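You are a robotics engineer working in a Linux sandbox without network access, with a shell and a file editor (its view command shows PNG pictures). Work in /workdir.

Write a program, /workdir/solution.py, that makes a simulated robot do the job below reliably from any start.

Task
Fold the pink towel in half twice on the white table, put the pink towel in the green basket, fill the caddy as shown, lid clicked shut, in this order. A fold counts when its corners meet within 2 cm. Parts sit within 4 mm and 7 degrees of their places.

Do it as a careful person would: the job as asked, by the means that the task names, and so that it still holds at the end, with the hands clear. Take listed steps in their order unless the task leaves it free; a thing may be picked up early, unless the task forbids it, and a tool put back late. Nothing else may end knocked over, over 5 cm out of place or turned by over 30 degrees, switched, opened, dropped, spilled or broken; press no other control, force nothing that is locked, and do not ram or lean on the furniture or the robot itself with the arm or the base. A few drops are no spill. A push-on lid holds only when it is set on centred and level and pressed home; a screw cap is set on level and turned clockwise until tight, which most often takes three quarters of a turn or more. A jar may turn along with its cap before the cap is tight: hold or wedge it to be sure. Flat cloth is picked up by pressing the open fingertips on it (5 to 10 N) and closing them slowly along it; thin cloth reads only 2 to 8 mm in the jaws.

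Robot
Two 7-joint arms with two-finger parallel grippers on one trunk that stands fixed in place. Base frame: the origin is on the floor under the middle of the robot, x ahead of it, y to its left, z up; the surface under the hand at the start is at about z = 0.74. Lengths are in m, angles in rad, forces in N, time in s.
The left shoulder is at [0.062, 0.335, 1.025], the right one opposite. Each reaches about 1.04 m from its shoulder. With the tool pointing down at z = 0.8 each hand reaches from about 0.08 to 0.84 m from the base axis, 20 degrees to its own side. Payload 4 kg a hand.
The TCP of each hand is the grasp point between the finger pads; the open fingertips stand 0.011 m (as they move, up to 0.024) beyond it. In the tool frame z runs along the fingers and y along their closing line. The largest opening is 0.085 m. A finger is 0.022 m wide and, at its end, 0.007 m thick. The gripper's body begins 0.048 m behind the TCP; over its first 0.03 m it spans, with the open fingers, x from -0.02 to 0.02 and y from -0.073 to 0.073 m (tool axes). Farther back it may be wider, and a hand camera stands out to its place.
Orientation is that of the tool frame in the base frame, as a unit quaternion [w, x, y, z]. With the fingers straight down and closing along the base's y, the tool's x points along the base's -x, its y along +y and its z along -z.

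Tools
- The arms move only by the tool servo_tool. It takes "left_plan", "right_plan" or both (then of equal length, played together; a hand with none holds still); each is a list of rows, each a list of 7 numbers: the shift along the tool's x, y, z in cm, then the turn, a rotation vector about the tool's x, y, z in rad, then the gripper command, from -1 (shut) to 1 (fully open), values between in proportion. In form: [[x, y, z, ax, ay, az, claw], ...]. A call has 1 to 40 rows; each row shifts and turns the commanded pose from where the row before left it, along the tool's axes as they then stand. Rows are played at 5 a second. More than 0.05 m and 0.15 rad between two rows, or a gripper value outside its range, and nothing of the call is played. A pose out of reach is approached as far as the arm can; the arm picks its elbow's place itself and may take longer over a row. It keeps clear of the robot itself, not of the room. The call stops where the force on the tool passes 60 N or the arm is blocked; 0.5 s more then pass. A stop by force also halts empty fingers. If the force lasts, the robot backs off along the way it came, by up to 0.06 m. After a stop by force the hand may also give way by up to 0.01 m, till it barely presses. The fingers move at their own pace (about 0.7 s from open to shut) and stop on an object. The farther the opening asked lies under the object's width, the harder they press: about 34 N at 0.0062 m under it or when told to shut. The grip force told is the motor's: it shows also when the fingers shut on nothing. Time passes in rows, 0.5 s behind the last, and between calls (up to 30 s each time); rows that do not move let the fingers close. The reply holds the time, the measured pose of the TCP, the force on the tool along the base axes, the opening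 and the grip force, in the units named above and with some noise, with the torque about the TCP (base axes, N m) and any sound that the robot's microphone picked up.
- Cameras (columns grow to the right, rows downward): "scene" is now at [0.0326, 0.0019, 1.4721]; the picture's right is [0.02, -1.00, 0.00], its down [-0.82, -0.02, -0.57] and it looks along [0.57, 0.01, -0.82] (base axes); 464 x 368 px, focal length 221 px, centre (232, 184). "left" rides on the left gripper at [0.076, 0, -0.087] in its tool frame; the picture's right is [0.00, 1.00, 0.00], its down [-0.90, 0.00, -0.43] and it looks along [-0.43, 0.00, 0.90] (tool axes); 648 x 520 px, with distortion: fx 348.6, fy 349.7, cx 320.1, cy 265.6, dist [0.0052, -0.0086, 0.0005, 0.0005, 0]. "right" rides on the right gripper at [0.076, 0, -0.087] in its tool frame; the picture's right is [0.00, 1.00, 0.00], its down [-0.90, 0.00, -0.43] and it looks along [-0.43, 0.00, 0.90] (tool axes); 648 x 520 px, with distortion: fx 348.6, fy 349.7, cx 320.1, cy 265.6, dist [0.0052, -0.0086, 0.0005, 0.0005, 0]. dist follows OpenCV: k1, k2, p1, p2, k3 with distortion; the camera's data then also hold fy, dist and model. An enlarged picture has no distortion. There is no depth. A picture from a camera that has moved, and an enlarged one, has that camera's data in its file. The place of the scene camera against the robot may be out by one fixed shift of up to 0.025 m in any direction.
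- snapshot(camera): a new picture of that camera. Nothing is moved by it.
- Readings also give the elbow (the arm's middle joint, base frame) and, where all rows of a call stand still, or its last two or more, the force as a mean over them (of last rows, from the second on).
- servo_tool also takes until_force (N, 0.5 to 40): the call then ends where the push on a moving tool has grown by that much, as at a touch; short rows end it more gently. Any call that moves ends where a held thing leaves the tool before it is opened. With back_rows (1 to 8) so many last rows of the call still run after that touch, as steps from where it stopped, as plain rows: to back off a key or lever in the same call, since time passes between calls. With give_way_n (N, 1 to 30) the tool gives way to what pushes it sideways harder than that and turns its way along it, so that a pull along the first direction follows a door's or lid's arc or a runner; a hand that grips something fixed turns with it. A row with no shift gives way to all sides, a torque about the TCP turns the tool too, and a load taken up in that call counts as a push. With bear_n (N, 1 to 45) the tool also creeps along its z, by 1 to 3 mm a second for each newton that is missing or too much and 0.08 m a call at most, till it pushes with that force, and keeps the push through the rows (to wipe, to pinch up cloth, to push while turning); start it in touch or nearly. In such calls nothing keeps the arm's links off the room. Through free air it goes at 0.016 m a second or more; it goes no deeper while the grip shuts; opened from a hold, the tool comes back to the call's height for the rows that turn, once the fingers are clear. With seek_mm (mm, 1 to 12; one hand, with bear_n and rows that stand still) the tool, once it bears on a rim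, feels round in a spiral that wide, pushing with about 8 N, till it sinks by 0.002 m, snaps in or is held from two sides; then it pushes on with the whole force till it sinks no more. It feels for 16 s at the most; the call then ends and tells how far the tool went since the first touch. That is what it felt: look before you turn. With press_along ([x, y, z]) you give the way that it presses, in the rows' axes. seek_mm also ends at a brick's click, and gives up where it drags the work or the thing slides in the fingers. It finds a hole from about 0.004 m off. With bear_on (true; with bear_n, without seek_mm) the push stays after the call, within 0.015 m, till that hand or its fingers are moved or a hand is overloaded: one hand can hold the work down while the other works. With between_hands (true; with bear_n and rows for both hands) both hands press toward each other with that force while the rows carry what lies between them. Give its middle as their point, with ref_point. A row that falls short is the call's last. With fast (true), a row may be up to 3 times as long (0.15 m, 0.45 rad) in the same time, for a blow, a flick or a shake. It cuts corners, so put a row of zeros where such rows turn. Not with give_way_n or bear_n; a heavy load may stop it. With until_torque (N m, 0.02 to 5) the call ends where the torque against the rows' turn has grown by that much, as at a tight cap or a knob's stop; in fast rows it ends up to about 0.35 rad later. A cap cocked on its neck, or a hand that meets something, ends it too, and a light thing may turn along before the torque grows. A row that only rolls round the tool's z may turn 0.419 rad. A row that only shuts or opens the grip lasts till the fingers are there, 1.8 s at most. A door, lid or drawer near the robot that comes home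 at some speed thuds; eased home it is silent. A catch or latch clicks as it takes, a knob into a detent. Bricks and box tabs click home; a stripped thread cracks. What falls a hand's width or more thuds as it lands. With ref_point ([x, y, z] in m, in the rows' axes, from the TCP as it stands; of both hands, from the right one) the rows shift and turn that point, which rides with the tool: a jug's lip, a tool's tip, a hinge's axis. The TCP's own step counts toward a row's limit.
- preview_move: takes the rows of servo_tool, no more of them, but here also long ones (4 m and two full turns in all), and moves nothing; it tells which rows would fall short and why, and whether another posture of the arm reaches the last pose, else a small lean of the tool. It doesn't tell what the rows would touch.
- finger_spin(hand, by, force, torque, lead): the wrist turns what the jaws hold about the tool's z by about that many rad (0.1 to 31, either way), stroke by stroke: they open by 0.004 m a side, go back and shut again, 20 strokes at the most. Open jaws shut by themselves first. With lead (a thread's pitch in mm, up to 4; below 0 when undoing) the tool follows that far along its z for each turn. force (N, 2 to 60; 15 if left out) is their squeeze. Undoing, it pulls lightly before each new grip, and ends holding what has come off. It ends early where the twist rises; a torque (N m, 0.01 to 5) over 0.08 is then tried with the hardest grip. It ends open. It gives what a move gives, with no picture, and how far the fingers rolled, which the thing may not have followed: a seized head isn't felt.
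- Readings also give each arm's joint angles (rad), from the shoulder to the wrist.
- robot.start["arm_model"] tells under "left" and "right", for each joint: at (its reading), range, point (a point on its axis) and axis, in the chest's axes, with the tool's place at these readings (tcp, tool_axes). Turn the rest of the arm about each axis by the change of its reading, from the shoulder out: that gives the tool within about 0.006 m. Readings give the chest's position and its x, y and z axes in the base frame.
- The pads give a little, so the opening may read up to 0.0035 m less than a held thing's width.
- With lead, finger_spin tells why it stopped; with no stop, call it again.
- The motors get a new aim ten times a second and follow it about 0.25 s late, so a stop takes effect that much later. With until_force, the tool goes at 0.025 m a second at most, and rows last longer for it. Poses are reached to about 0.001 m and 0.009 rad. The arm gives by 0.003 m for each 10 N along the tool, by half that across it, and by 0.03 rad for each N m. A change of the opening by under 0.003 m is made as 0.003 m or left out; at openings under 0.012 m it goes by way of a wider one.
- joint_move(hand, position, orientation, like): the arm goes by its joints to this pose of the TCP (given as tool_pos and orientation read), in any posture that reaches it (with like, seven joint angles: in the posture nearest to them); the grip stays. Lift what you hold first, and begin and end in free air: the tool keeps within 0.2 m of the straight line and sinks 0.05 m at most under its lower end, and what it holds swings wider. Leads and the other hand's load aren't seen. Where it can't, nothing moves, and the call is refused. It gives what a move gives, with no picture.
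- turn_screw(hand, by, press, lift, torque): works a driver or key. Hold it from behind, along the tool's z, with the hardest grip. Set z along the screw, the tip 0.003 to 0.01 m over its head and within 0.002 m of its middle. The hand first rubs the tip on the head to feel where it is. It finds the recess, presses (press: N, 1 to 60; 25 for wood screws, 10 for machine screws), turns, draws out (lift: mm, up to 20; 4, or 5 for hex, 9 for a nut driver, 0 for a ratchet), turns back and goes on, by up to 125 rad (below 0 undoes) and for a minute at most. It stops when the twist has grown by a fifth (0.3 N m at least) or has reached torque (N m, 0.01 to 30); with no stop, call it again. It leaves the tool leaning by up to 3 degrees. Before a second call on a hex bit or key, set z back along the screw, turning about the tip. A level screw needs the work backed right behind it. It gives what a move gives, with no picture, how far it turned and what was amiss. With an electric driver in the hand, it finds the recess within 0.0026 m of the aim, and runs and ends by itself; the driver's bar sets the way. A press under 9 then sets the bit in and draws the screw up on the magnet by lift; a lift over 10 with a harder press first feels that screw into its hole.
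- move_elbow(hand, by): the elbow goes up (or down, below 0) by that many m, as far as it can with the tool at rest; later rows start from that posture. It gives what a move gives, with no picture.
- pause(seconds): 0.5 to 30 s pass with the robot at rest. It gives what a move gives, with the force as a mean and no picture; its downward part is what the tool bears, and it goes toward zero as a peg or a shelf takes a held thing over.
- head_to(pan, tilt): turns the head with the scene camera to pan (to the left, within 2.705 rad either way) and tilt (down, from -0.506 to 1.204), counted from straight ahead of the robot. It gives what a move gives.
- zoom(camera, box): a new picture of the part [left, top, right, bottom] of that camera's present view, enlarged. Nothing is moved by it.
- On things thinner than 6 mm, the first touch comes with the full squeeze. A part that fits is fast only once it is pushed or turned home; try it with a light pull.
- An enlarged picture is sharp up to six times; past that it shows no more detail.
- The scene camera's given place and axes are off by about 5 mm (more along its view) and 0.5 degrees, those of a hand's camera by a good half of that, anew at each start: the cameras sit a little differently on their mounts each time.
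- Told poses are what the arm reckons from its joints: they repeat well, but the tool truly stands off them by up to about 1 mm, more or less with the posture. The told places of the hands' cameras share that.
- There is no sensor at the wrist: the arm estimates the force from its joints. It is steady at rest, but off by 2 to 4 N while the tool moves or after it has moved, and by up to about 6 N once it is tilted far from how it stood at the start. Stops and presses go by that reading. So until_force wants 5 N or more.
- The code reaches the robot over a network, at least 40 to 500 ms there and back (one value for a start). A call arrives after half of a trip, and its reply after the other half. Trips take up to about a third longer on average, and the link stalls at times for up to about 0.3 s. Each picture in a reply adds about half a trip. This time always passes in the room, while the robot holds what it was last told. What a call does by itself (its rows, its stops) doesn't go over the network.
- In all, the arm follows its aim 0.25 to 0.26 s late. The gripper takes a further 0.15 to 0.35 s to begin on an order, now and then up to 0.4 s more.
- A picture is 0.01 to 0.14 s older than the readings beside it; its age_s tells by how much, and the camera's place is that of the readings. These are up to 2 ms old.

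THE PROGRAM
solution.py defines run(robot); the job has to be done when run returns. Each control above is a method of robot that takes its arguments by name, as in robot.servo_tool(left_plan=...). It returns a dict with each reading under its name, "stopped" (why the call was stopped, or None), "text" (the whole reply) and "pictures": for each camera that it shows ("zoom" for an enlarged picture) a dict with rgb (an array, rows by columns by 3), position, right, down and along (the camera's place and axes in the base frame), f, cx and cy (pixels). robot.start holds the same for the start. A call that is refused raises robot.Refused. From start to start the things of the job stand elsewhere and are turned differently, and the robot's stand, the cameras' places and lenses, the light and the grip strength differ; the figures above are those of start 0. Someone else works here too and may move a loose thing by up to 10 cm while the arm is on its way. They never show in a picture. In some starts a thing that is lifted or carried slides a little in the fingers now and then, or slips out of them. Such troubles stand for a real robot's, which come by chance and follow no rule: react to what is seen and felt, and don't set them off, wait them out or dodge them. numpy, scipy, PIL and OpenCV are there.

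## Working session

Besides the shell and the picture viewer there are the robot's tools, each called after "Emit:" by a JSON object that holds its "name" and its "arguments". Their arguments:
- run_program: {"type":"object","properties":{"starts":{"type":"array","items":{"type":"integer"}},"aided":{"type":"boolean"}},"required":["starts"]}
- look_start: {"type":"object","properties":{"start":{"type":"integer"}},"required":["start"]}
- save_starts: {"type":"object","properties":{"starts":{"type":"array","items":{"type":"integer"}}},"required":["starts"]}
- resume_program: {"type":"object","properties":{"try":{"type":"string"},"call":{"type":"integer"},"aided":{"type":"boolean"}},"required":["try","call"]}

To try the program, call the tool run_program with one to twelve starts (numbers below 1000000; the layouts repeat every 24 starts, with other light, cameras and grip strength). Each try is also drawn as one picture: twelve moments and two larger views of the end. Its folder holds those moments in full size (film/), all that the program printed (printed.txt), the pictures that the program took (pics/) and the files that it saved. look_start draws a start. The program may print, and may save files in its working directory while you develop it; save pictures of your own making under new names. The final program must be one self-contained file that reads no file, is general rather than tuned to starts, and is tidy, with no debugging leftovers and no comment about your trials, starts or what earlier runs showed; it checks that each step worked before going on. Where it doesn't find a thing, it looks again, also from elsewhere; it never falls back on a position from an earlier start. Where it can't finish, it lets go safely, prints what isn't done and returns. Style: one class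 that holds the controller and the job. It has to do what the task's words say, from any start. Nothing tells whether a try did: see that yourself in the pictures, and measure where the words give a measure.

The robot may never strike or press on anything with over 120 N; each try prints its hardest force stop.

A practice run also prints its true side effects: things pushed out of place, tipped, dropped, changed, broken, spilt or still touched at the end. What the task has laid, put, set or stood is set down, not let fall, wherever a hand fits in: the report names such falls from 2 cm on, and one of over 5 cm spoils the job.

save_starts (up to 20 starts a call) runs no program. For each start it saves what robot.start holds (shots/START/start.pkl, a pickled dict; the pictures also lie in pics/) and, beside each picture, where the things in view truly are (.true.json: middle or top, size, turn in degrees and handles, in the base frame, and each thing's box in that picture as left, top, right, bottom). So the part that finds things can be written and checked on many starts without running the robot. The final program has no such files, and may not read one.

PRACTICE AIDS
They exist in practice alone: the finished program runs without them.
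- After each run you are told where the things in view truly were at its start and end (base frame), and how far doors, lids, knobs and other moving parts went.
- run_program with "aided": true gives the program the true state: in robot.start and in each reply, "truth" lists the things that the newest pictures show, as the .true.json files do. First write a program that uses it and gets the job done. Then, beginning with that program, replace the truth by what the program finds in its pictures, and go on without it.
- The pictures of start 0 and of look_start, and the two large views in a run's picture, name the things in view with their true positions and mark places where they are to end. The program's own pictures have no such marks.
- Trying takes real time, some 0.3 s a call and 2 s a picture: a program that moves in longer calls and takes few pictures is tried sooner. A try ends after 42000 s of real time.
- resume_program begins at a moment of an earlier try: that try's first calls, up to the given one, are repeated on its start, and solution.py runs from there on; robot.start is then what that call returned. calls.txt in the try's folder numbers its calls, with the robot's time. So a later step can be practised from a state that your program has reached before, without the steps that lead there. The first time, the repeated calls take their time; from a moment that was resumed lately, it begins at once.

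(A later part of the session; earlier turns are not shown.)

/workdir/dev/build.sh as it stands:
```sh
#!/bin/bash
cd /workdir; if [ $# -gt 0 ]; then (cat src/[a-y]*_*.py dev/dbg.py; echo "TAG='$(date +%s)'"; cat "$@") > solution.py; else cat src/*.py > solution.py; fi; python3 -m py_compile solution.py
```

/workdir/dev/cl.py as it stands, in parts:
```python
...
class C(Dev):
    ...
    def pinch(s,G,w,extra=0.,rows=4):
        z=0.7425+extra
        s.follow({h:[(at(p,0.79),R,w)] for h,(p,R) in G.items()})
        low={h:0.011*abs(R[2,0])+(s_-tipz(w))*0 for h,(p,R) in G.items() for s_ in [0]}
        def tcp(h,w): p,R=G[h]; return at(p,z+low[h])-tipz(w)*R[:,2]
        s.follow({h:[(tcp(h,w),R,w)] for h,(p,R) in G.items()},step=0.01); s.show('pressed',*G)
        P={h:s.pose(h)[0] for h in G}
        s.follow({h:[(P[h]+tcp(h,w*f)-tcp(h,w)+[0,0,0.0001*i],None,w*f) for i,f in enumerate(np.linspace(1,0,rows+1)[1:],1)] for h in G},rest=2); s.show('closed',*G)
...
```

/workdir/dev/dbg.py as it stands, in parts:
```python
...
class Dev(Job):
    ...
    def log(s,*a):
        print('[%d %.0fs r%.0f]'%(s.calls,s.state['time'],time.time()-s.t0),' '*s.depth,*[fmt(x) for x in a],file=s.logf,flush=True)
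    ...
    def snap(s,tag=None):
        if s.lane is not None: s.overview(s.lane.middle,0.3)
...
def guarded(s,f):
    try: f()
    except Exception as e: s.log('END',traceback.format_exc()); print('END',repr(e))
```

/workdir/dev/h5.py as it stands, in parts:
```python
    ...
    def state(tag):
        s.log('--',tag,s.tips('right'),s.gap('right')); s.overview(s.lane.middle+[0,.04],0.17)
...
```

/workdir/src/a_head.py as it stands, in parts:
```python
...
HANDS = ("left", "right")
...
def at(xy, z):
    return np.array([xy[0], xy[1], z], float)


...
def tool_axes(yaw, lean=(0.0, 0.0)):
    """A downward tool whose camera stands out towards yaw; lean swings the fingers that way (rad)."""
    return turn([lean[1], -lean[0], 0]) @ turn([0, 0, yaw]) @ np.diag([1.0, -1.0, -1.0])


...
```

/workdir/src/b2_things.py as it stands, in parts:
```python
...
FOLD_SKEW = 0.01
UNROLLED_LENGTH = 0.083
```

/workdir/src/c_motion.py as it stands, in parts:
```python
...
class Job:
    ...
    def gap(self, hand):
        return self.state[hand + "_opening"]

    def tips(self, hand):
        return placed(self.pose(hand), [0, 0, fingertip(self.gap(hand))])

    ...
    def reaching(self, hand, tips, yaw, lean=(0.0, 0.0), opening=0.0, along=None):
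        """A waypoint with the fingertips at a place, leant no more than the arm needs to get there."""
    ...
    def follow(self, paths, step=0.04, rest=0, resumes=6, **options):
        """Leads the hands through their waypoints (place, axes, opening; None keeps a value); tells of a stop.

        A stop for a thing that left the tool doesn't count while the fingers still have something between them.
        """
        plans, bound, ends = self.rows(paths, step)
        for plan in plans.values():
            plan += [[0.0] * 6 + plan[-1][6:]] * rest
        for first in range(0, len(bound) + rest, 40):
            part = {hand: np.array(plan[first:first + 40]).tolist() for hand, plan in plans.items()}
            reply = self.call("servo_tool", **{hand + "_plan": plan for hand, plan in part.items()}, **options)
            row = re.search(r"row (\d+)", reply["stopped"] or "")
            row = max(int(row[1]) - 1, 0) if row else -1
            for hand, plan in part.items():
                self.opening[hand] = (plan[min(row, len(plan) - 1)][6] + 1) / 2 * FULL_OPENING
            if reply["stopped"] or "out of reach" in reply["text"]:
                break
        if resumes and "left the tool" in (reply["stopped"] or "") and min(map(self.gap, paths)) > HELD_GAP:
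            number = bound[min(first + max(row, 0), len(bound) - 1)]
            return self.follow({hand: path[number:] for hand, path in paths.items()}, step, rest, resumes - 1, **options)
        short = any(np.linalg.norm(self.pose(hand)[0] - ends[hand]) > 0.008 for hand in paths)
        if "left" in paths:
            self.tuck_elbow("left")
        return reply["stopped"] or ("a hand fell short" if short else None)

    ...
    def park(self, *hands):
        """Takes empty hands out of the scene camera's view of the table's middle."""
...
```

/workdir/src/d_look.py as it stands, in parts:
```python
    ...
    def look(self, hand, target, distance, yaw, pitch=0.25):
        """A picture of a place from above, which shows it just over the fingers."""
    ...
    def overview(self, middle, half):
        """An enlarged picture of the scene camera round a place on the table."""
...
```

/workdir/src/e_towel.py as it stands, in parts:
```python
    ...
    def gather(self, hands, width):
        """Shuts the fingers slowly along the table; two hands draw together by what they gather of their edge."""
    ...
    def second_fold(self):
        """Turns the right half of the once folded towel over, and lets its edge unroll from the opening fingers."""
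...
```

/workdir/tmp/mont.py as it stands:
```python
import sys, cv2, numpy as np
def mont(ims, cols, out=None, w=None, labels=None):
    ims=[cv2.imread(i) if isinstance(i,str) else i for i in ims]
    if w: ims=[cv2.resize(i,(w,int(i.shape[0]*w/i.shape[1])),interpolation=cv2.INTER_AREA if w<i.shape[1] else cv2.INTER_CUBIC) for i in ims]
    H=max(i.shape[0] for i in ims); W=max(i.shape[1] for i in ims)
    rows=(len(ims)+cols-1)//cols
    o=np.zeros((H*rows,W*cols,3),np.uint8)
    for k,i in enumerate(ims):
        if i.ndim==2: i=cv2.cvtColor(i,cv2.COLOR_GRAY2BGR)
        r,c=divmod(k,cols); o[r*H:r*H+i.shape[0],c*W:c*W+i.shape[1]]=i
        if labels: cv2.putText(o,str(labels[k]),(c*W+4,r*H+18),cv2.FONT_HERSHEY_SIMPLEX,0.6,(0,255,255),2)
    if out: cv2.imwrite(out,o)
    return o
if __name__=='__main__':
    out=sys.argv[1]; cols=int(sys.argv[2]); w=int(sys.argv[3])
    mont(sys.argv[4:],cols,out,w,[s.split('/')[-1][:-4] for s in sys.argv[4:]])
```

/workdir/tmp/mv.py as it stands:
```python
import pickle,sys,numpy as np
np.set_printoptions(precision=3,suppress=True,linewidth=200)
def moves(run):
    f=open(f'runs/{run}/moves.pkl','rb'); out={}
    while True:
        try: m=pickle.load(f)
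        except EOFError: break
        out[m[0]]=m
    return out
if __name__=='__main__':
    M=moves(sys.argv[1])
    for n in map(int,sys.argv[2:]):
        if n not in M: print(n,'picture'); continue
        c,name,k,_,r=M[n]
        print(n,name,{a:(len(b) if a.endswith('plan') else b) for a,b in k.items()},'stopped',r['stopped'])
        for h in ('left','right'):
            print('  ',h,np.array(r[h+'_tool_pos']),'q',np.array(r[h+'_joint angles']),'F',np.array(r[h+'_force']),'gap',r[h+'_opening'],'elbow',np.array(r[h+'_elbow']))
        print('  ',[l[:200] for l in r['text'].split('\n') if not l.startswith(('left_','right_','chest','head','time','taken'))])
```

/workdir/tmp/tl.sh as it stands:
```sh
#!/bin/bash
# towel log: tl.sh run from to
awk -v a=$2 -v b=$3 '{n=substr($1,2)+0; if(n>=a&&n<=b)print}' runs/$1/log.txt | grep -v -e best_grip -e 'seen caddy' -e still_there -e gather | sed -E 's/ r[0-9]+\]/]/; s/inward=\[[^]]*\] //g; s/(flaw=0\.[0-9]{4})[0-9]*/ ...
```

```bash
cd /workdir
python3 - <<'EOF'
import re
p='/workdir/src/c_motion.py'; s=open(p).read()
s=s.replace("ends[hand]) > 0.008 for hand in paths)","ends[hand]) > 0.025 for hand in paths)")
open(p,'w').write(s)
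p='/workdir/src/b2_things.py'; s=open(p).read()
s=s.replace("UNROLLED_LENGTH = 0.083","UNROLLED_LENGTH = 0.093")
open(p,'w').write(s)
EOF
grep -n "self.move(\|self.shift(\|self.follow(" src/*.py | grep -e "is None" -e "stop =" | cut -c1-170
cat > dev/h7.py <<'EOF'
RUN=int(os.getcwd().split('/')[-1].split('_')[0]) if os.getcwd().split('/')[-1][:3].isdigit() else 0
def K(s): return np.array(s.known['pink towel']['own_corners'])
def name_corners(s):
    c=K(s); o=np.argsort(-c[:,1]); l=sorted(o[:2],key=lambda i:c[i,2]); r=sorted(o[2:],key=lambda i:c[i,2])
    s.ids=[l[0],l[1],r[1],r[0]]
def report(s,tag):
    c=K(s)[s.ids]; s.log('##',tag,'A',c[0],'D C B',*[((x-c[0])*1000).round() for x in c[1:]],'spread %.0f'%(1000*max(math.dist(a[:2],b[:2]) for a in c for b in c)))
    return c
def nudge(s,hand,spot,by,yaw,width=0.036,force=6,lift=0.012,look=True):
    axes=tool_axes(yaw)
    P=lambda xy,z,o:s.reaching(hand,at(xy,z),yaw,opening=o)
    s.follow({hand:[P(spot,0.82,width),P(spot,0.795,width)]})
    s.follow({hand:[P(spot,0.742,width)]},step=0.004,until_force=force)
    z=s.tips(hand)[2]
    s.gather([hand],width); s.log('pinched z',z,'gap',s.gap(hand),s.state[hand+'_force'])
    if look: s.overview(spot+[.06,-.03],0.14); report(s,'pinched')
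    s.follow({hand:[P(spot+0.2*by,z+lift,0.),P(spot+by,z+lift,0.),P(spot+by,z+0.005,0.)]},step=0.01)
    if look: s.overview(spot+[.06,-.03],0.14); report(s,'pulled')
    s.follow({hand:[P(spot+by,z+0.006,width*0.5),P(spot+by,z+0.008,width+0.006)]},rest=2)
    s.follow({hand:[P(spot+by,z+0.07,width+0.006)]},step=0.02)
def views(s,tag,hand='left'):
    c=K(s)[s.ids]; t=at(c[0][:2]+[0.03,-0.02],0.755)
    s.look(hand,t,0.24,math.pi/2,0.0); return report(s,tag)
def run(robot):
    s=Dev(robot)
    s.lane=SimpleNamespace(left=.2035,right=-.205,front=.395,middle=np.array([.545,.0335])); s.basket=(np.array([.505,.336]),np.array([.218,.247]),.07); s.scene_shift=np.array([.003,.006])
    def go():
        s.snap(); name_corners(s); report(s,'fold1')
        s.second_fold(); s.park(*HANDS); s.overview(s.lane.middle+[0,.04],0.17); report(s,'fold2')
        for i in range(3):
            c=views(s,'view','right')
            by=(c[:3,:2].mean(0)-c[3,:2])
            if np.linalg.norm(by)<0.006: break
            nudge(s,'right',c[3,:2]+[0.026,-0.02],by,math.pi/2)
        views(s,'end','right'); s.park(*HANDS); s.overview(s.lane.middle+[0,.04],0.17)
    guarded(s,go)
EOF
dev/build.sh dev/h7.py
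```

```text
src/e_towel.py:29:        stop = self.follow({hand: [waypoint[hand] for waypoint in waypoints] for hand in waypoints[0]}, step)
src/f_parts.py:199:        if self.move("left", *start, step=0.005, until_force=8) is None:
```

Emit:
{"name": "resume_program", "arguments": {"try": "026_start9", "call": 92, "aided": true}}

```text
start 9: the program ran to its end; ended at 343 s after 69 calls; force stops 0; side effects: none; picture: runs/034_start9/film.png
truly, at the start (base frame, m): pink towel middle [0.523, -0.013, 0.76], its own corners [[0.555, -0.006, 0.743], [0.455, 0.068, 0.746], [0.465, -0.153, 0.743], [0.629, -0.038, 0.806]], 37% lying open; white table top [0.78, -0.31, 0.74], turned -90.0 degrees; green basket top [0.505, 0.333, 0.744], turned -86.0 degrees; wash caddy middle [0.641, -0.076, 0.758], turned -145.0 degrees; blue soap dish middle [0.481, -0.28, 0.754], turned -103.0 degrees; yellow soap middle [0.456, -0.39, 0.757], turned -103.0 degrees; red tooth mug middle [0.676, -0.297, 0.788], turned -130.0 degrees; toothpaste tube middle [0.674, -0.391, 0.806], turned -39.0 degrees; wooden comb middle [0.6, -0.425, 0.819], turned -103.0 degrees; orange toothbrush middle [0.649, -0.452, 0.833], turned -103.0 degrees; soap dish lid middle [0.578, -0.294, 0.755], turned 168.0 degrees; grey toiletries tray middle [0.561, -0.355, 0.762], turned -103.0 degrees; green basket middle [0.505, 0.333, 0.76], turned -86.0 degrees
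truly, at the end (base frame, m): pink towel middle [0.502, 0.102, 0.753], its own corners [[0.435, 0.166, 0.756], [0.42, 0.162, 0.749], [0.421, 0.164, 0.743], [0.438, 0.149, 0.755]], 27% lying open; white table top [0.78, -0.31, 0.74], turned -90.0 degrees; green basket top [0.505, 0.333, 0.744], turned -86.0 degrees; wash caddy middle [0.466, -0.698, 0.758], turned -90.0 degrees; blue soap dish middle [0.481, -0.28, 0.754], turned -103.0 degrees; yellow soap middle [0.456, -0.39, 0.757], turned -103.0 degrees; red tooth mug middle [0.676, -0.297, 0.788], turned -130.0 degrees; toothpaste tube middle [0.674, -0.391, 0.806], turned -39.0 degrees; wooden comb middle [0.6, -0.425, 0.819], turned -103.0 degrees; orange toothbrush middle [0.649, -0.452, 0.833], turned -103.0 degrees; soap dish lid middle [0.578, -0.294, 0.755], turned 168.0 degrees; green basket middle [0.505, 0.333, 0.76], turned -86.0 degrees; grey toiletries tray middle [0.561, -0.355, 0.762], turned -103.0 degrees
```

```bash
cd /workdir; grep -e '##' -e pinched -e '>' -e END runs/034_start9/log.txt | grep -v -e seen_anew -e take_corn -e folded_sh | cut -c1-170; ls runs/034_start9/my/*.png | xargs -n1 basename | tr '\n' ' '; python3 tmp/mont.py tmp/m.png 4 400 $(ls runs/034_start9/my/*.png | tail -n 12)
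```

```text
[2 225s r2]  ## fold1 A [0.454 0.147 0.743] D C B [0 -6 8] [14 -249 12] [21 -258 0] spread 259
[23 264s r232]  ## fold2 A [0.443 0.118 0.743] D C B [-1 -3 6] [7 8 15] [6 -17 24] spread 25
[27 271s r246]  ## view A [0.443 0.118 0.743] D C B [-1 -3 6] [7 8 15] [6 -17 24] spread 25
[29 277s r268]  > servo_tool stopped in row 13 (right hand): the force on the tool changed by as much as was asked; the commanded pose now 
[30 285s r349]  pinched z 0.7549 gap 0.0077 (1.3 -1.3 4.3)
[31 285s r353]  ## pinched A [0.444 0.116 0.743] D C B [-2 -4 5] [6 -4 11] [18 -21 10] spread 28
[33 287s r372]  ## pulled A [0.441 0.136 0.743] D C B [-2 -3 6] [8 -4 13] [17 -20 14] spread 26
[40 296s r411]  ## view A [0.442 0.137 0.743] D C B [-2 -3 6] [11 4 12] [11 -15 22] spread 19
[42 302s r438]  > servo_tool stopped in row 14 (right hand): the force on the tool changed by as much as was asked; the commanded pose now 
[43 306s r483]  pinched z 0.7556 gap 0.0104 (1.7 -0.9 5.2)
[44 306s r487]  ## pinched A [0.442 0.136 0.743] D C B [-2 -3 6] [11 -5 11] [24 -17 10] spread 30
[46 308s r511]  ## pulled A [0.43 0.151 0.743] D C B [-2 -3 6] [17 -2 10] [27 -15 13] spread 31
[53 317s r563]  ## view A [0.431 0.152 0.743] D C B [-1 -3 6] [15 1 11] [10 -13 16] spread 16
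[55 322s r591]  > servo_tool stopped in row 13 (right hand): the force on the tool changed by as much as was asked; the commanded pose now 
[56 326s r641]  pinched z 0.7559 gap 0.0092 (2.7 -1.8 3.6)
[57 326s r645]  ## pinched A [0.426 0.149 0.743] D C B [-1 -4 7] [25 0 15] [27 -14 10] spread 30
[59 328s r668]  ## pulled A [0.42 0.163 0.743] D C B [-1 -2 6] [27 2 17] [29 -13 12] spread 32
[66 338s r704]  ## end A [0.421 0.164 0.743] D C B [-1 -2 6] [14 2 13] [17 -15 12] spread 23
002_snap.png 003_folded_shape.png 007_seen_anew.png 008_seen_anew.png 013_second_fold.png 023_go.png 027_views.png 031_nudge.png 033_nudge.png 040_views.png 044_nudge.png 046_nudge.png 053_views.png 057_nudge.png 059_nudge.png 066_views.png 069_go.png 
```

View /workdir/tmp/m.png

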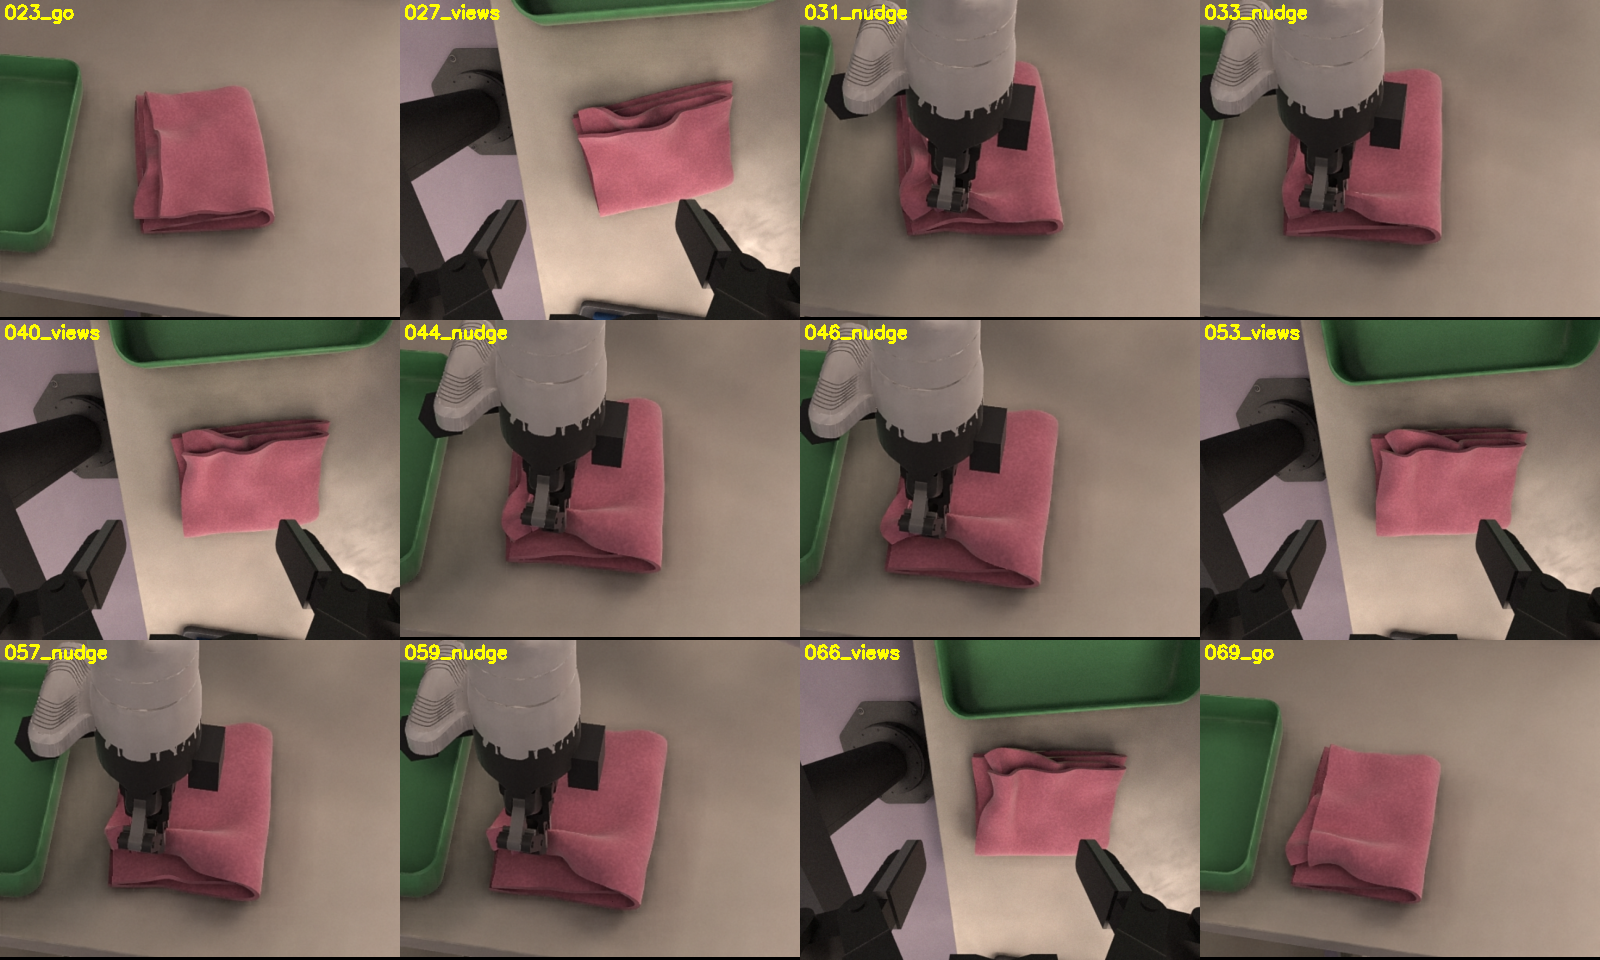

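```bash
cd /workdir && for s in 0 4 9 5; do echo == $s; n=$(grep -m1 -n ' second_fold' runs/033_start$s/log.txt | cut -d: -f1); head -n $((n+3)) runs/033_start$s/log.txt | tail -n 14 | grep -e TOWEL -e carry -e near_c | sed -E 's/ r[0-9]+\]/]/; s/inward=\[[^]]*\] //g; s/ angle=[0-9.]+ flaw=[0-9.e-]+//g; s/ open .*//; s/  +/ /g' | tail -n 5; done; python3 tmp/mont.py tmp/m.png 2 648 runs/034_start9/my/027_views.png runs/033_start4/my/154_*.png
```

```text
== 0
[121 299s] TOWEL [0.512 -0.106 0.813] [0.487 0.144 0.825] [0.421 0.127 0.745] [0.444 -0.13 0.743]
[121 299s] near_corners (<tip=[0.4211 0.1319]> <tip=[0.445 -0.1314]>)
[122 301s] carry (0.0041 0.0043) ([0.4328 0.1234 0.7558] [0.4526 -0.1014 0.7549])
[128 310s] TOWEL [0.434 -0.104 0.751] [0.413 0.138 0.748] [0.403 0.122 0.744] [0.445 -0.132 0.743]
[132 320s] TOWEL [0.434 -0.104 0.751] [0.413 0.138 0.748] [0.403 0.122 0.744] [0.445 -0.132 0.743]
== 4
[121 280s] TOWEL [0.51 -0.087 0.829] [0.479 0.16 0.823] [0.413 0.146 0.744] [0.443 -0.11 0.743]
[121 280s] near_corners (<tip=[0.4127 0.1477]> <tip=[0.4438 -0.1133]>)
[122 282s] carry (0.004 0.0048) ([0.4242 0.1394 0.7552] [0.451 -0.0831 0.7547])
[128 291s] TOWEL [0.437 -0.082 0.754] [0.403 0.157 0.749] [0.397 0.143 0.743] [0.444 -0.112 0.743]
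[132 300s] TOWEL [0.437 -0.082 0.754] [0.403 0.157 0.749] [0.397 0.143 0.743] [0.444 -0.112 0.743]
== 9
[105 247s] TOWEL [0.538 -0.127 0.821] [0.519 0.123 0.819] [0.451 0.113 0.746] [0.471 -0.144 0.744]
[105 247s] near_corners (<tip=[0.4502 0.1143]> <tip=[0.4716 -0.1481]>)
[106 249s] carry (0.0041 0.0044) ([0.4608 0.1057 0.755] [0.4798 -0.1181 0.7553])
[112 259s] TOWEL [0.466 -0.122 0.752] [0.445 0.121 0.75] [0.438 0.109 0.745] [0.472 -0.146 0.744]
[116 268s] TOWEL [0.466 -0.122 0.752] [0.445 0.121 0.75] [0.438 0.109 0.745] [0.472 -0.146 0.744]
== 5
[153 429s] TOWEL [0.404 0.151 0.743] [0.437 -0.1 0.743] [0.467 -0.081 0.832] [0.44 0.166 0.819]
[153 429s] near_corners (<tip=[0.3729 0.1554]> <tip=[0.4075 -0.108]>)
[154 431s] carry (0.004 0.0044) ([0.3859 0.1439 0.7554] [0.4141 -0.0748 0.7545])
[160 442s] TOWEL [0.396 0.155 0.743] [0.442 -0.095 0.743] [0.399 -0.076 0.757] [0.365 0.164 0.758]
[164 451s] TOWEL [0.396 0.155 0.743] [0.442 -0.095 0.743] [0.399 -0.076 0.757] [0.365 0.164 0.758]
```

View /workdir/tmp/m.png

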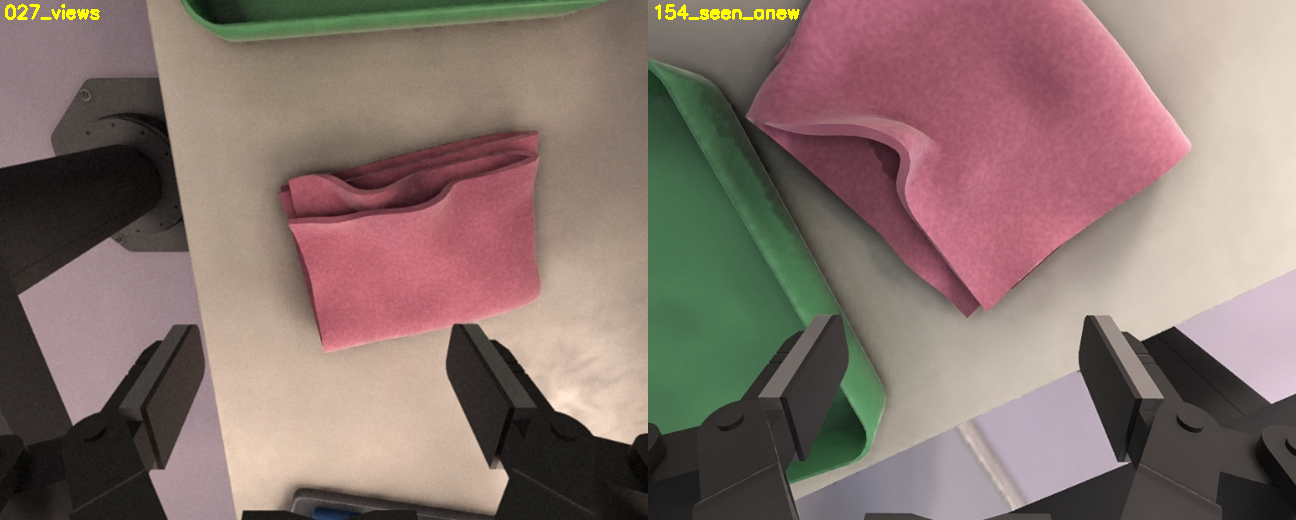

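```bash
cd /workdir && tmp/tl.sh 033_start13 10 44 260 | grep -v TOWEL | cut -c1-330 | tail -n 14; grep -n -e 'comb' runs/033_start4/log.txt | grep -e still_there -e check_seat | cut -c1-150; tmp/tl.sh 033_start18 40 125 170 | grep -v -e TOWEL -e let_go -e hands_free | sed -E 's/ flaw=[0-9.e-]+//g'; python3 tmp/mont.py tmp/m.png 4 400 $(ls runs/033_start13/my/*.png | tail -n 4) $(ls runs/033_start4/my/*still_there.png | tail -n 6 | head -n 2)  $(ls runs/033_start18/my/*seen_anew.png | head -n 2)
```

```text
[19 46s] seen mug err[-2.3 -2.3 0] yaw19 tilt0.0/0
[24 53s] seen mug err[-1.5 -2.7 0] yaw19 tilt0.0/0
[27 59s] close_in mug 0 -> 0.7854 [0.6854 -0.1687 0.8063]
[33 76s] > servo_tool stopped in row 15 (right hand): the force on the tool changed by as much as was asked; the commanded pose now 
[35 79s] set_aside tube
[35 79s] pick tube
[40 93s] seen tube n/a
[42 98s] seen tube n/a
[44 103s] seen tube n/a
[44 103s] !! close_in RuntimeError('the toothpaste does not stand where it can be seen')
[44 103s] !! pick RuntimeError('the toothpaste does not stand where it can be seen')
[44 103s] !! set_aside RuntimeError('the toothpaste does not stand where it can be seen')
[44 103s] !! clear_lane RuntimeError('the toothpaste does not stand where it can be seen')
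[44 103s] hands_free
234:[370 691s r3273]     still_there comb True err[-0.9 1.6 -0] yaw1 tilt0.7/2
242:[389 715s r3350]    still_there comb False err[-2.4 1.2 0] yaw0 tilt0.0/2
243:[389 715s r3350]   !! check_seat RuntimeError('the comb does not sit in its place')
251:[400 736s r3393]     still_there comb True err[1.1 2.3 -0] yaw0 tilt0.9/2
259:[419 760s r3457]    still_there comb False err[-2.8 1.2 0] yaw0 tilt0.0/2
260:[419 760s r3457]   !! check_seat RuntimeError('the comb does not sit in its place')
268:[430 780s r3502]     still_there comb True err[0.4 1.6 -0] yaw0 tilt0.3/2
276:[449 802s r3581]    still_there comb False err[-2.7 0.4 0] yaw1 tilt0.0/1
277:[449 802s r3581]   !! check_seat RuntimeError('the comb does not sit in its place')
285:[461 822s r3626]     still_there comb True err[-0.2 1.8 -0] yaw1 tilt0.4/1
293:[480 843s r3695]    still_there comb False err[-2.6 1.4 0] yaw0 tilt0.0/1
294:[480 843s r3695]   !! check_seat RuntimeError('the comb does not sit in its place')
302:[491 864s r3738]     still_there comb True err[-0.4 1.9 -0] yaw0 tilt0.2/1
310:[510 887s r3822]    still_there comb True err[0.2 0.9 0] yaw0 tilt0.0/1
311:[510 887s r3822]   check_seat comb err[0.2 0.9 0] yaw0 tilt0.0/1
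[45 100s] find_basket ([0.5243 0.6182] [0.2201 0.2504] 0.04648) (0.526 0.617 0.76)
[45 100s] mark_lane 0.488 0.1388 0.4142 [0.5642 0.3014]
[45 100s] lift_towel
[50 112s] seen_anew left [0.5085 0.1606] -> <tip=[0.5003 0.1699] angle=1.588>
[52 116s] > servo_tool stopped in row 5 (left hand): the force on the tool changed by as much as was asked; the commanded pose now li
[56 120s] seen_anew left [0.5003 0.1699] -> <tip=[0.4988 0.1706] angle=1.869>
[58 123s] > servo_tool stopped in row 5 (left hand): the force on the tool changed by as much as was asked; the commanded pose now li
[62 127s] seen_anew left [0.4988 0.1706] -> <tip=[0.4975 0.1705] angle=1.849>
[64 130s] > servo_tool stopped in row 4 (left hand): the force on the tool changed by as much as was asked; the commanded pose now li
[66 133s] !! take_corners RuntimeError("the towel's corner could not be gripped")
[72 152s] seen_anew left [0.5037 0.1575] -> <tip=[0.4976 0.1655] angle=1.465>
[74 155s] > servo_tool stopped in row 4 (left hand): the force on the tool changed by as much as was asked; the commanded pose now li
[78 159s] seen_anew left [0.4976 0.1655] -> <tip=[0.4964 0.167] angle=1.702>
[80 162s] > servo_tool stopped in row 5 (left hand): the force on the tool changed by as much as was asked; the commanded pose now li
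[84 167s] seen_anew left [0.4964 0.167] -> <tip=[0.4965 0.1664] angle=1.738>
[86 170s] > servo_tool stopped in row 5 (left hand): the force on the tool changed by as much as was asked; the commanded pose now li
[88 173s] !! take_corners RuntimeError("the towel's corner could not be gripped")
[94 192s] seen_anew left [0.5033 0.1572] -> <tip=[0.4978 0.164] angle=1.431>
[96 195s] > servo_tool stopped in row 4 (left hand): the force on the tool changed by as much as was asked; the commanded pose now li
[100 199s] seen_anew left [0.4978 0.164] -> <tip=[0.4959 0.1666] angle=1.706>
[102 202s] > servo_tool stopped in row 4 (left hand): the force on the tool changed by as much as was asked; the commanded pose now li
[106 206s] seen_anew left [0.4959 0.1666] -> <tip=[0.4955 0.1668] angle=1.78>
[108 209s] > servo_tool stopped in row 4 (left hand): the force on the tool changed by as much as was asked; the commanded pose now li
[110 212s] !! take_corners RuntimeError("the towel's corner could not be gripped")
[113 221s] lift_anywhere A
[117 229s] > servo_tool stopped in row 5 (left hand): the force on the tool changed by as much as was asked; the commanded pose now li
[118 234s] take_corners {left:<tip=[0.5658 0.2806] inward=[0 -1]>} gaps (0.0072) ([0.5731 0.2823 0.7788])
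[119 239s] carry (0.0072) ([0.4976 0.5208 1.187])
[119 239s] move_caddy
[119 239s] pick caddy
```

View /workdir/tmp/m.png

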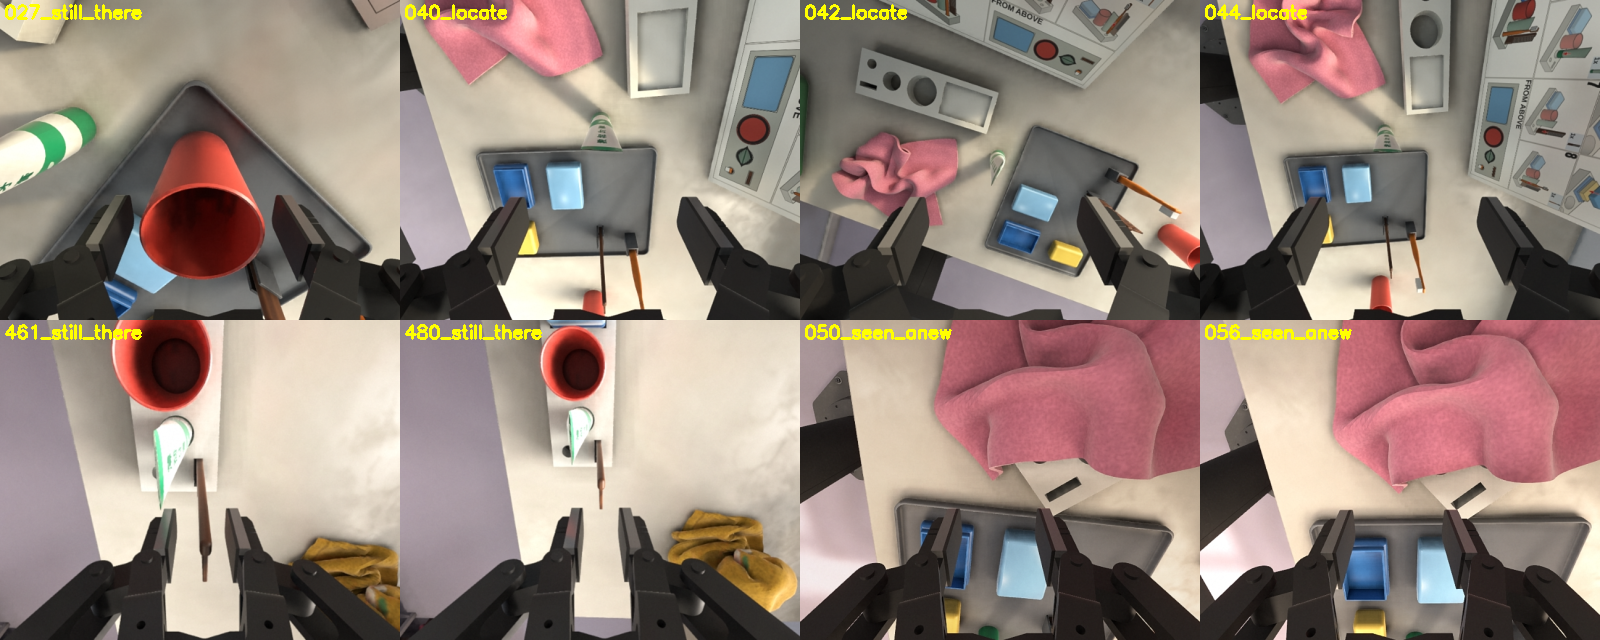

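```bash
cd /workdir && for a in "9 121 161" "23 133 197"; do set -- $a; echo == $1; tmp/tl.sh 033_start$1 $2 $3 200 | grep -v -e let_go -e hands_free -e 'carry' -e File -e '\^' -e '^ ' | sed -E 's/ flaw=[0-9.e-]+//g; s/ SPREAD.*//'; done; python3 tmp/mont.py tmp/m.png 5 320 $(ls runs/033_start9/my/*.png | tail -n 10) $(ls runs/033_start23/my/*.png | tail -n 15)
```

```text
== 9
[121 280s] !! second_fold RuntimeError('the towel could not be carried: a hand fell short')
[121 280s] hang_anew True
[124 284s] > servo_tool right hand out of reach, approached as far as the arm can: row 3 (row 3: the arm would meet the other arm; sho
[128 298s] TOWEL [0.533 0.273 0.829] [0.484 0.07 0.747] [0.492 0.071 0.743] [0.51 0.277 0.815] top 0.949
[128 298s] trail (<tip=[0.487 0.0674] angle=1.376> <tip=[0.5708 0.3144] angle=1.649>)
[131 308s] TOWEL [0.526 0.272 0.827] [0.48 0.071 0.753] [0.485 0.077 0.743] [0.512 0.278 0.813] top 0.949
[131 308s] trail (<tip=[0.4899 0.0693] angle=1.479> <tip=[0.5726 0.3112] angle=1.725>)
[132 311s] hang_anew False
[138 324s] TOWEL [0.54 0.124 0.743] [0.457 -0.088 0.755] [0.462 -0.081 0.743] [0.513 0.112 0.743] top 0.819
[138 324s] trail (<tip=[0.4663 -0.0946] angle=1.518> <tip=[0.5776 0.1826] angle=2.062>)
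[140 328s] lift_towel [0.4648 -0.0909]
[143 336s] TOWEL [0.54 0.124 0.743] [0.457 -0.088 0.755] [0.462 -0.081 0.743] [0.513 0.112 0.743] top 0.773
[146 346s] seen_anew left [0.4661 -0.0939] -> <tip=[0.454 -0.0984] angle=1.332>
[149 359s] take_corners {left:<tip=[0.454 -0.0984] angle=1.332>} gaps (0.006) ([0.457 -0.0789 0.7401])
[151 369s] > move_elbow left hand out of reach, approached as far as the arm can: row 1
[153 374s] TOWEL [0.524 0.2 0.755] [0.514 0.254 0.942] [0.514 0.251 0.937] [0.567 0.193 0.747] top 0.956
[153 374s] trail (<tip=[0.4485 0.0753] angle=1.327> <tip=[0.57 0.3064] angle=2.351>)
[156 383s] TOWEL [0.522 0.199 0.752] [0.513 0.255 0.941] [0.513 0.252 0.937] [0.575 0.195 0.746] top 0.956
[156 383s] trail (<tip=[0.4388 0.081] angle=1.414> <tip=[0.5681 0.3081] angle=2.126>)
[159 404s] > servo_tool stopped in row 40 (left hand): the force on the tool changed by as much as was asked; the commanded pose now l
[161 408s] END Traceback (most recent call last):
== 23
[133 333s] TOWEL [0.344 0.283 0.743] [0.327 0.242 0.748] [0.332 0.247 0.743] [0.329 0.212 0.769] top 0.771
[133 333s] !! folded_shape RuntimeError('the fold is not even')
[133 333s] hang_anew True
[140 342s] lift_anywhere A
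[144 351s] > servo_tool stopped in row 8 (left hand): the force on the tool changed by as much as was asked; the commanded pose now li
[145 355s] take_corners {left:<tip=[0.4265 0.2098] inward=[0 -1]>} gaps (0.0132) ([0.4265 0.2097 0.7551])
[148 365s] TOWEL [0.36 0.397 0.763] [0.396 0.355 0.746] [0.408 0.347 0.745] [0.34 0.342 0.772] top 0.823
[148 365s] trail (<tip=[0.3696 0.2482] angle=1.456> <tip=[0.4848 0.2901] angle=2.01> <tip=[0.3556 0.3543] angle=2.346>)
[150 369s] lift_towel [0.37 0.2506]
[153 374s] TOWEL [0.364 0.392 0.768] [0.385 0.355 0.743] [0.399 0.346 0.743] [0.326 0.333 0.765] top 0.816
[156 382s] seen_anew left [0.3483 0.2378] -> <tip=[0.3358 0.2315] angle=1.593>
[159 396s] take_corners {left:<tip=[0.3358 0.2315] angle=1.593>} gaps (0.006) ([0.3498 0.2465 0.7435])
[162 408s] TOWEL [0.449 0.184 0.743] [0.405 0.192 0.743] [0.408 0.438 0.79] [0.458 0.427 0.917] top 0.953
[162 408s] trail (<tip=[0.4432 0.1775] angle=1.49> <tip=[0.2963 0.1965] angle=1.638>)
[165 418s] TOWEL [0.457 0.185 0.746] [0.391 0.176 0.743] [0.394 0.415 0.789] [0.459 0.426 0.916] top 0.952
[165 418s] trail (<tip=[0.4533 0.1804] angle=1.587> <tip=[0.2836 0.1891] angle=1.522> <tip=[0.4191 0.4558] angle=1.799>)
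[166 421s] hang_anew False
[172 435s] > move_elbow left hand out of reach, approached as far as the arm can: row 1
[173 435s] TOWEL [0.439 0.034 0.743] [0.397 0.022 0.743] [0.419 0.288 0.745] [0.468 0.316 0.77] top 0.821
[173 435s] trail (<tip=[0.4322 0.024] angle=1.617> <tip=[0.2856 0.0265] angle=1.664> <tip=[0.456 0.2174] angle=1.683>)
[175 439s] > move_elbow left hand out of reach, approached as far as the arm can: row 1
[177 441s] > move_elbow left hand out of reach, approached as far as the arm can: row 1
[177 441s] lift_towel [0.38 0.0126]
[180 446s] TOWEL [0.437 0.034 0.743] [0.397 0.022 0.743] [0.418 0.288 0.743] [0.477 0.313 0.754] top 0.781
[183 453s] seen_anew left [0.4318 0.025] -> <tip=[0.4392 0.0348] angle=1.582>
[186 461s] take_corners {left:<tip=[0.4392 0.0348] angle=1.582>} gaps (0.0044) ([0.4233 0.0456 0.7442])
[189 474s] TOWEL [0.409 0.43 0.941] [0.414 0.341 0.748] [0.424 0.165 0.743] [0.375 0.265 0.744] top 0.943
[189 474s] trail (<tip=[0.421 0.1439] angle=1.627> <tip=[0.3207 0.2806] angle=2.033>)
[192 482s] TOWEL [0.409 0.431 0.941] [0.414 0.343 0.749] [0.42 0.138 0.753] [0.411 0.267 0.745] top 0.944
[192 482s] trail (<tip=[0.423 0.1416] angle=1.6> <tip=[0.3173 0.1513] angle=2.076>)
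[195 504s] > servo_tool stopped in row 40 (left hand): the force on the tool changed by as much as was asked; the commanded pose now l
[197 508s] END Traceback (most recent call last):
```

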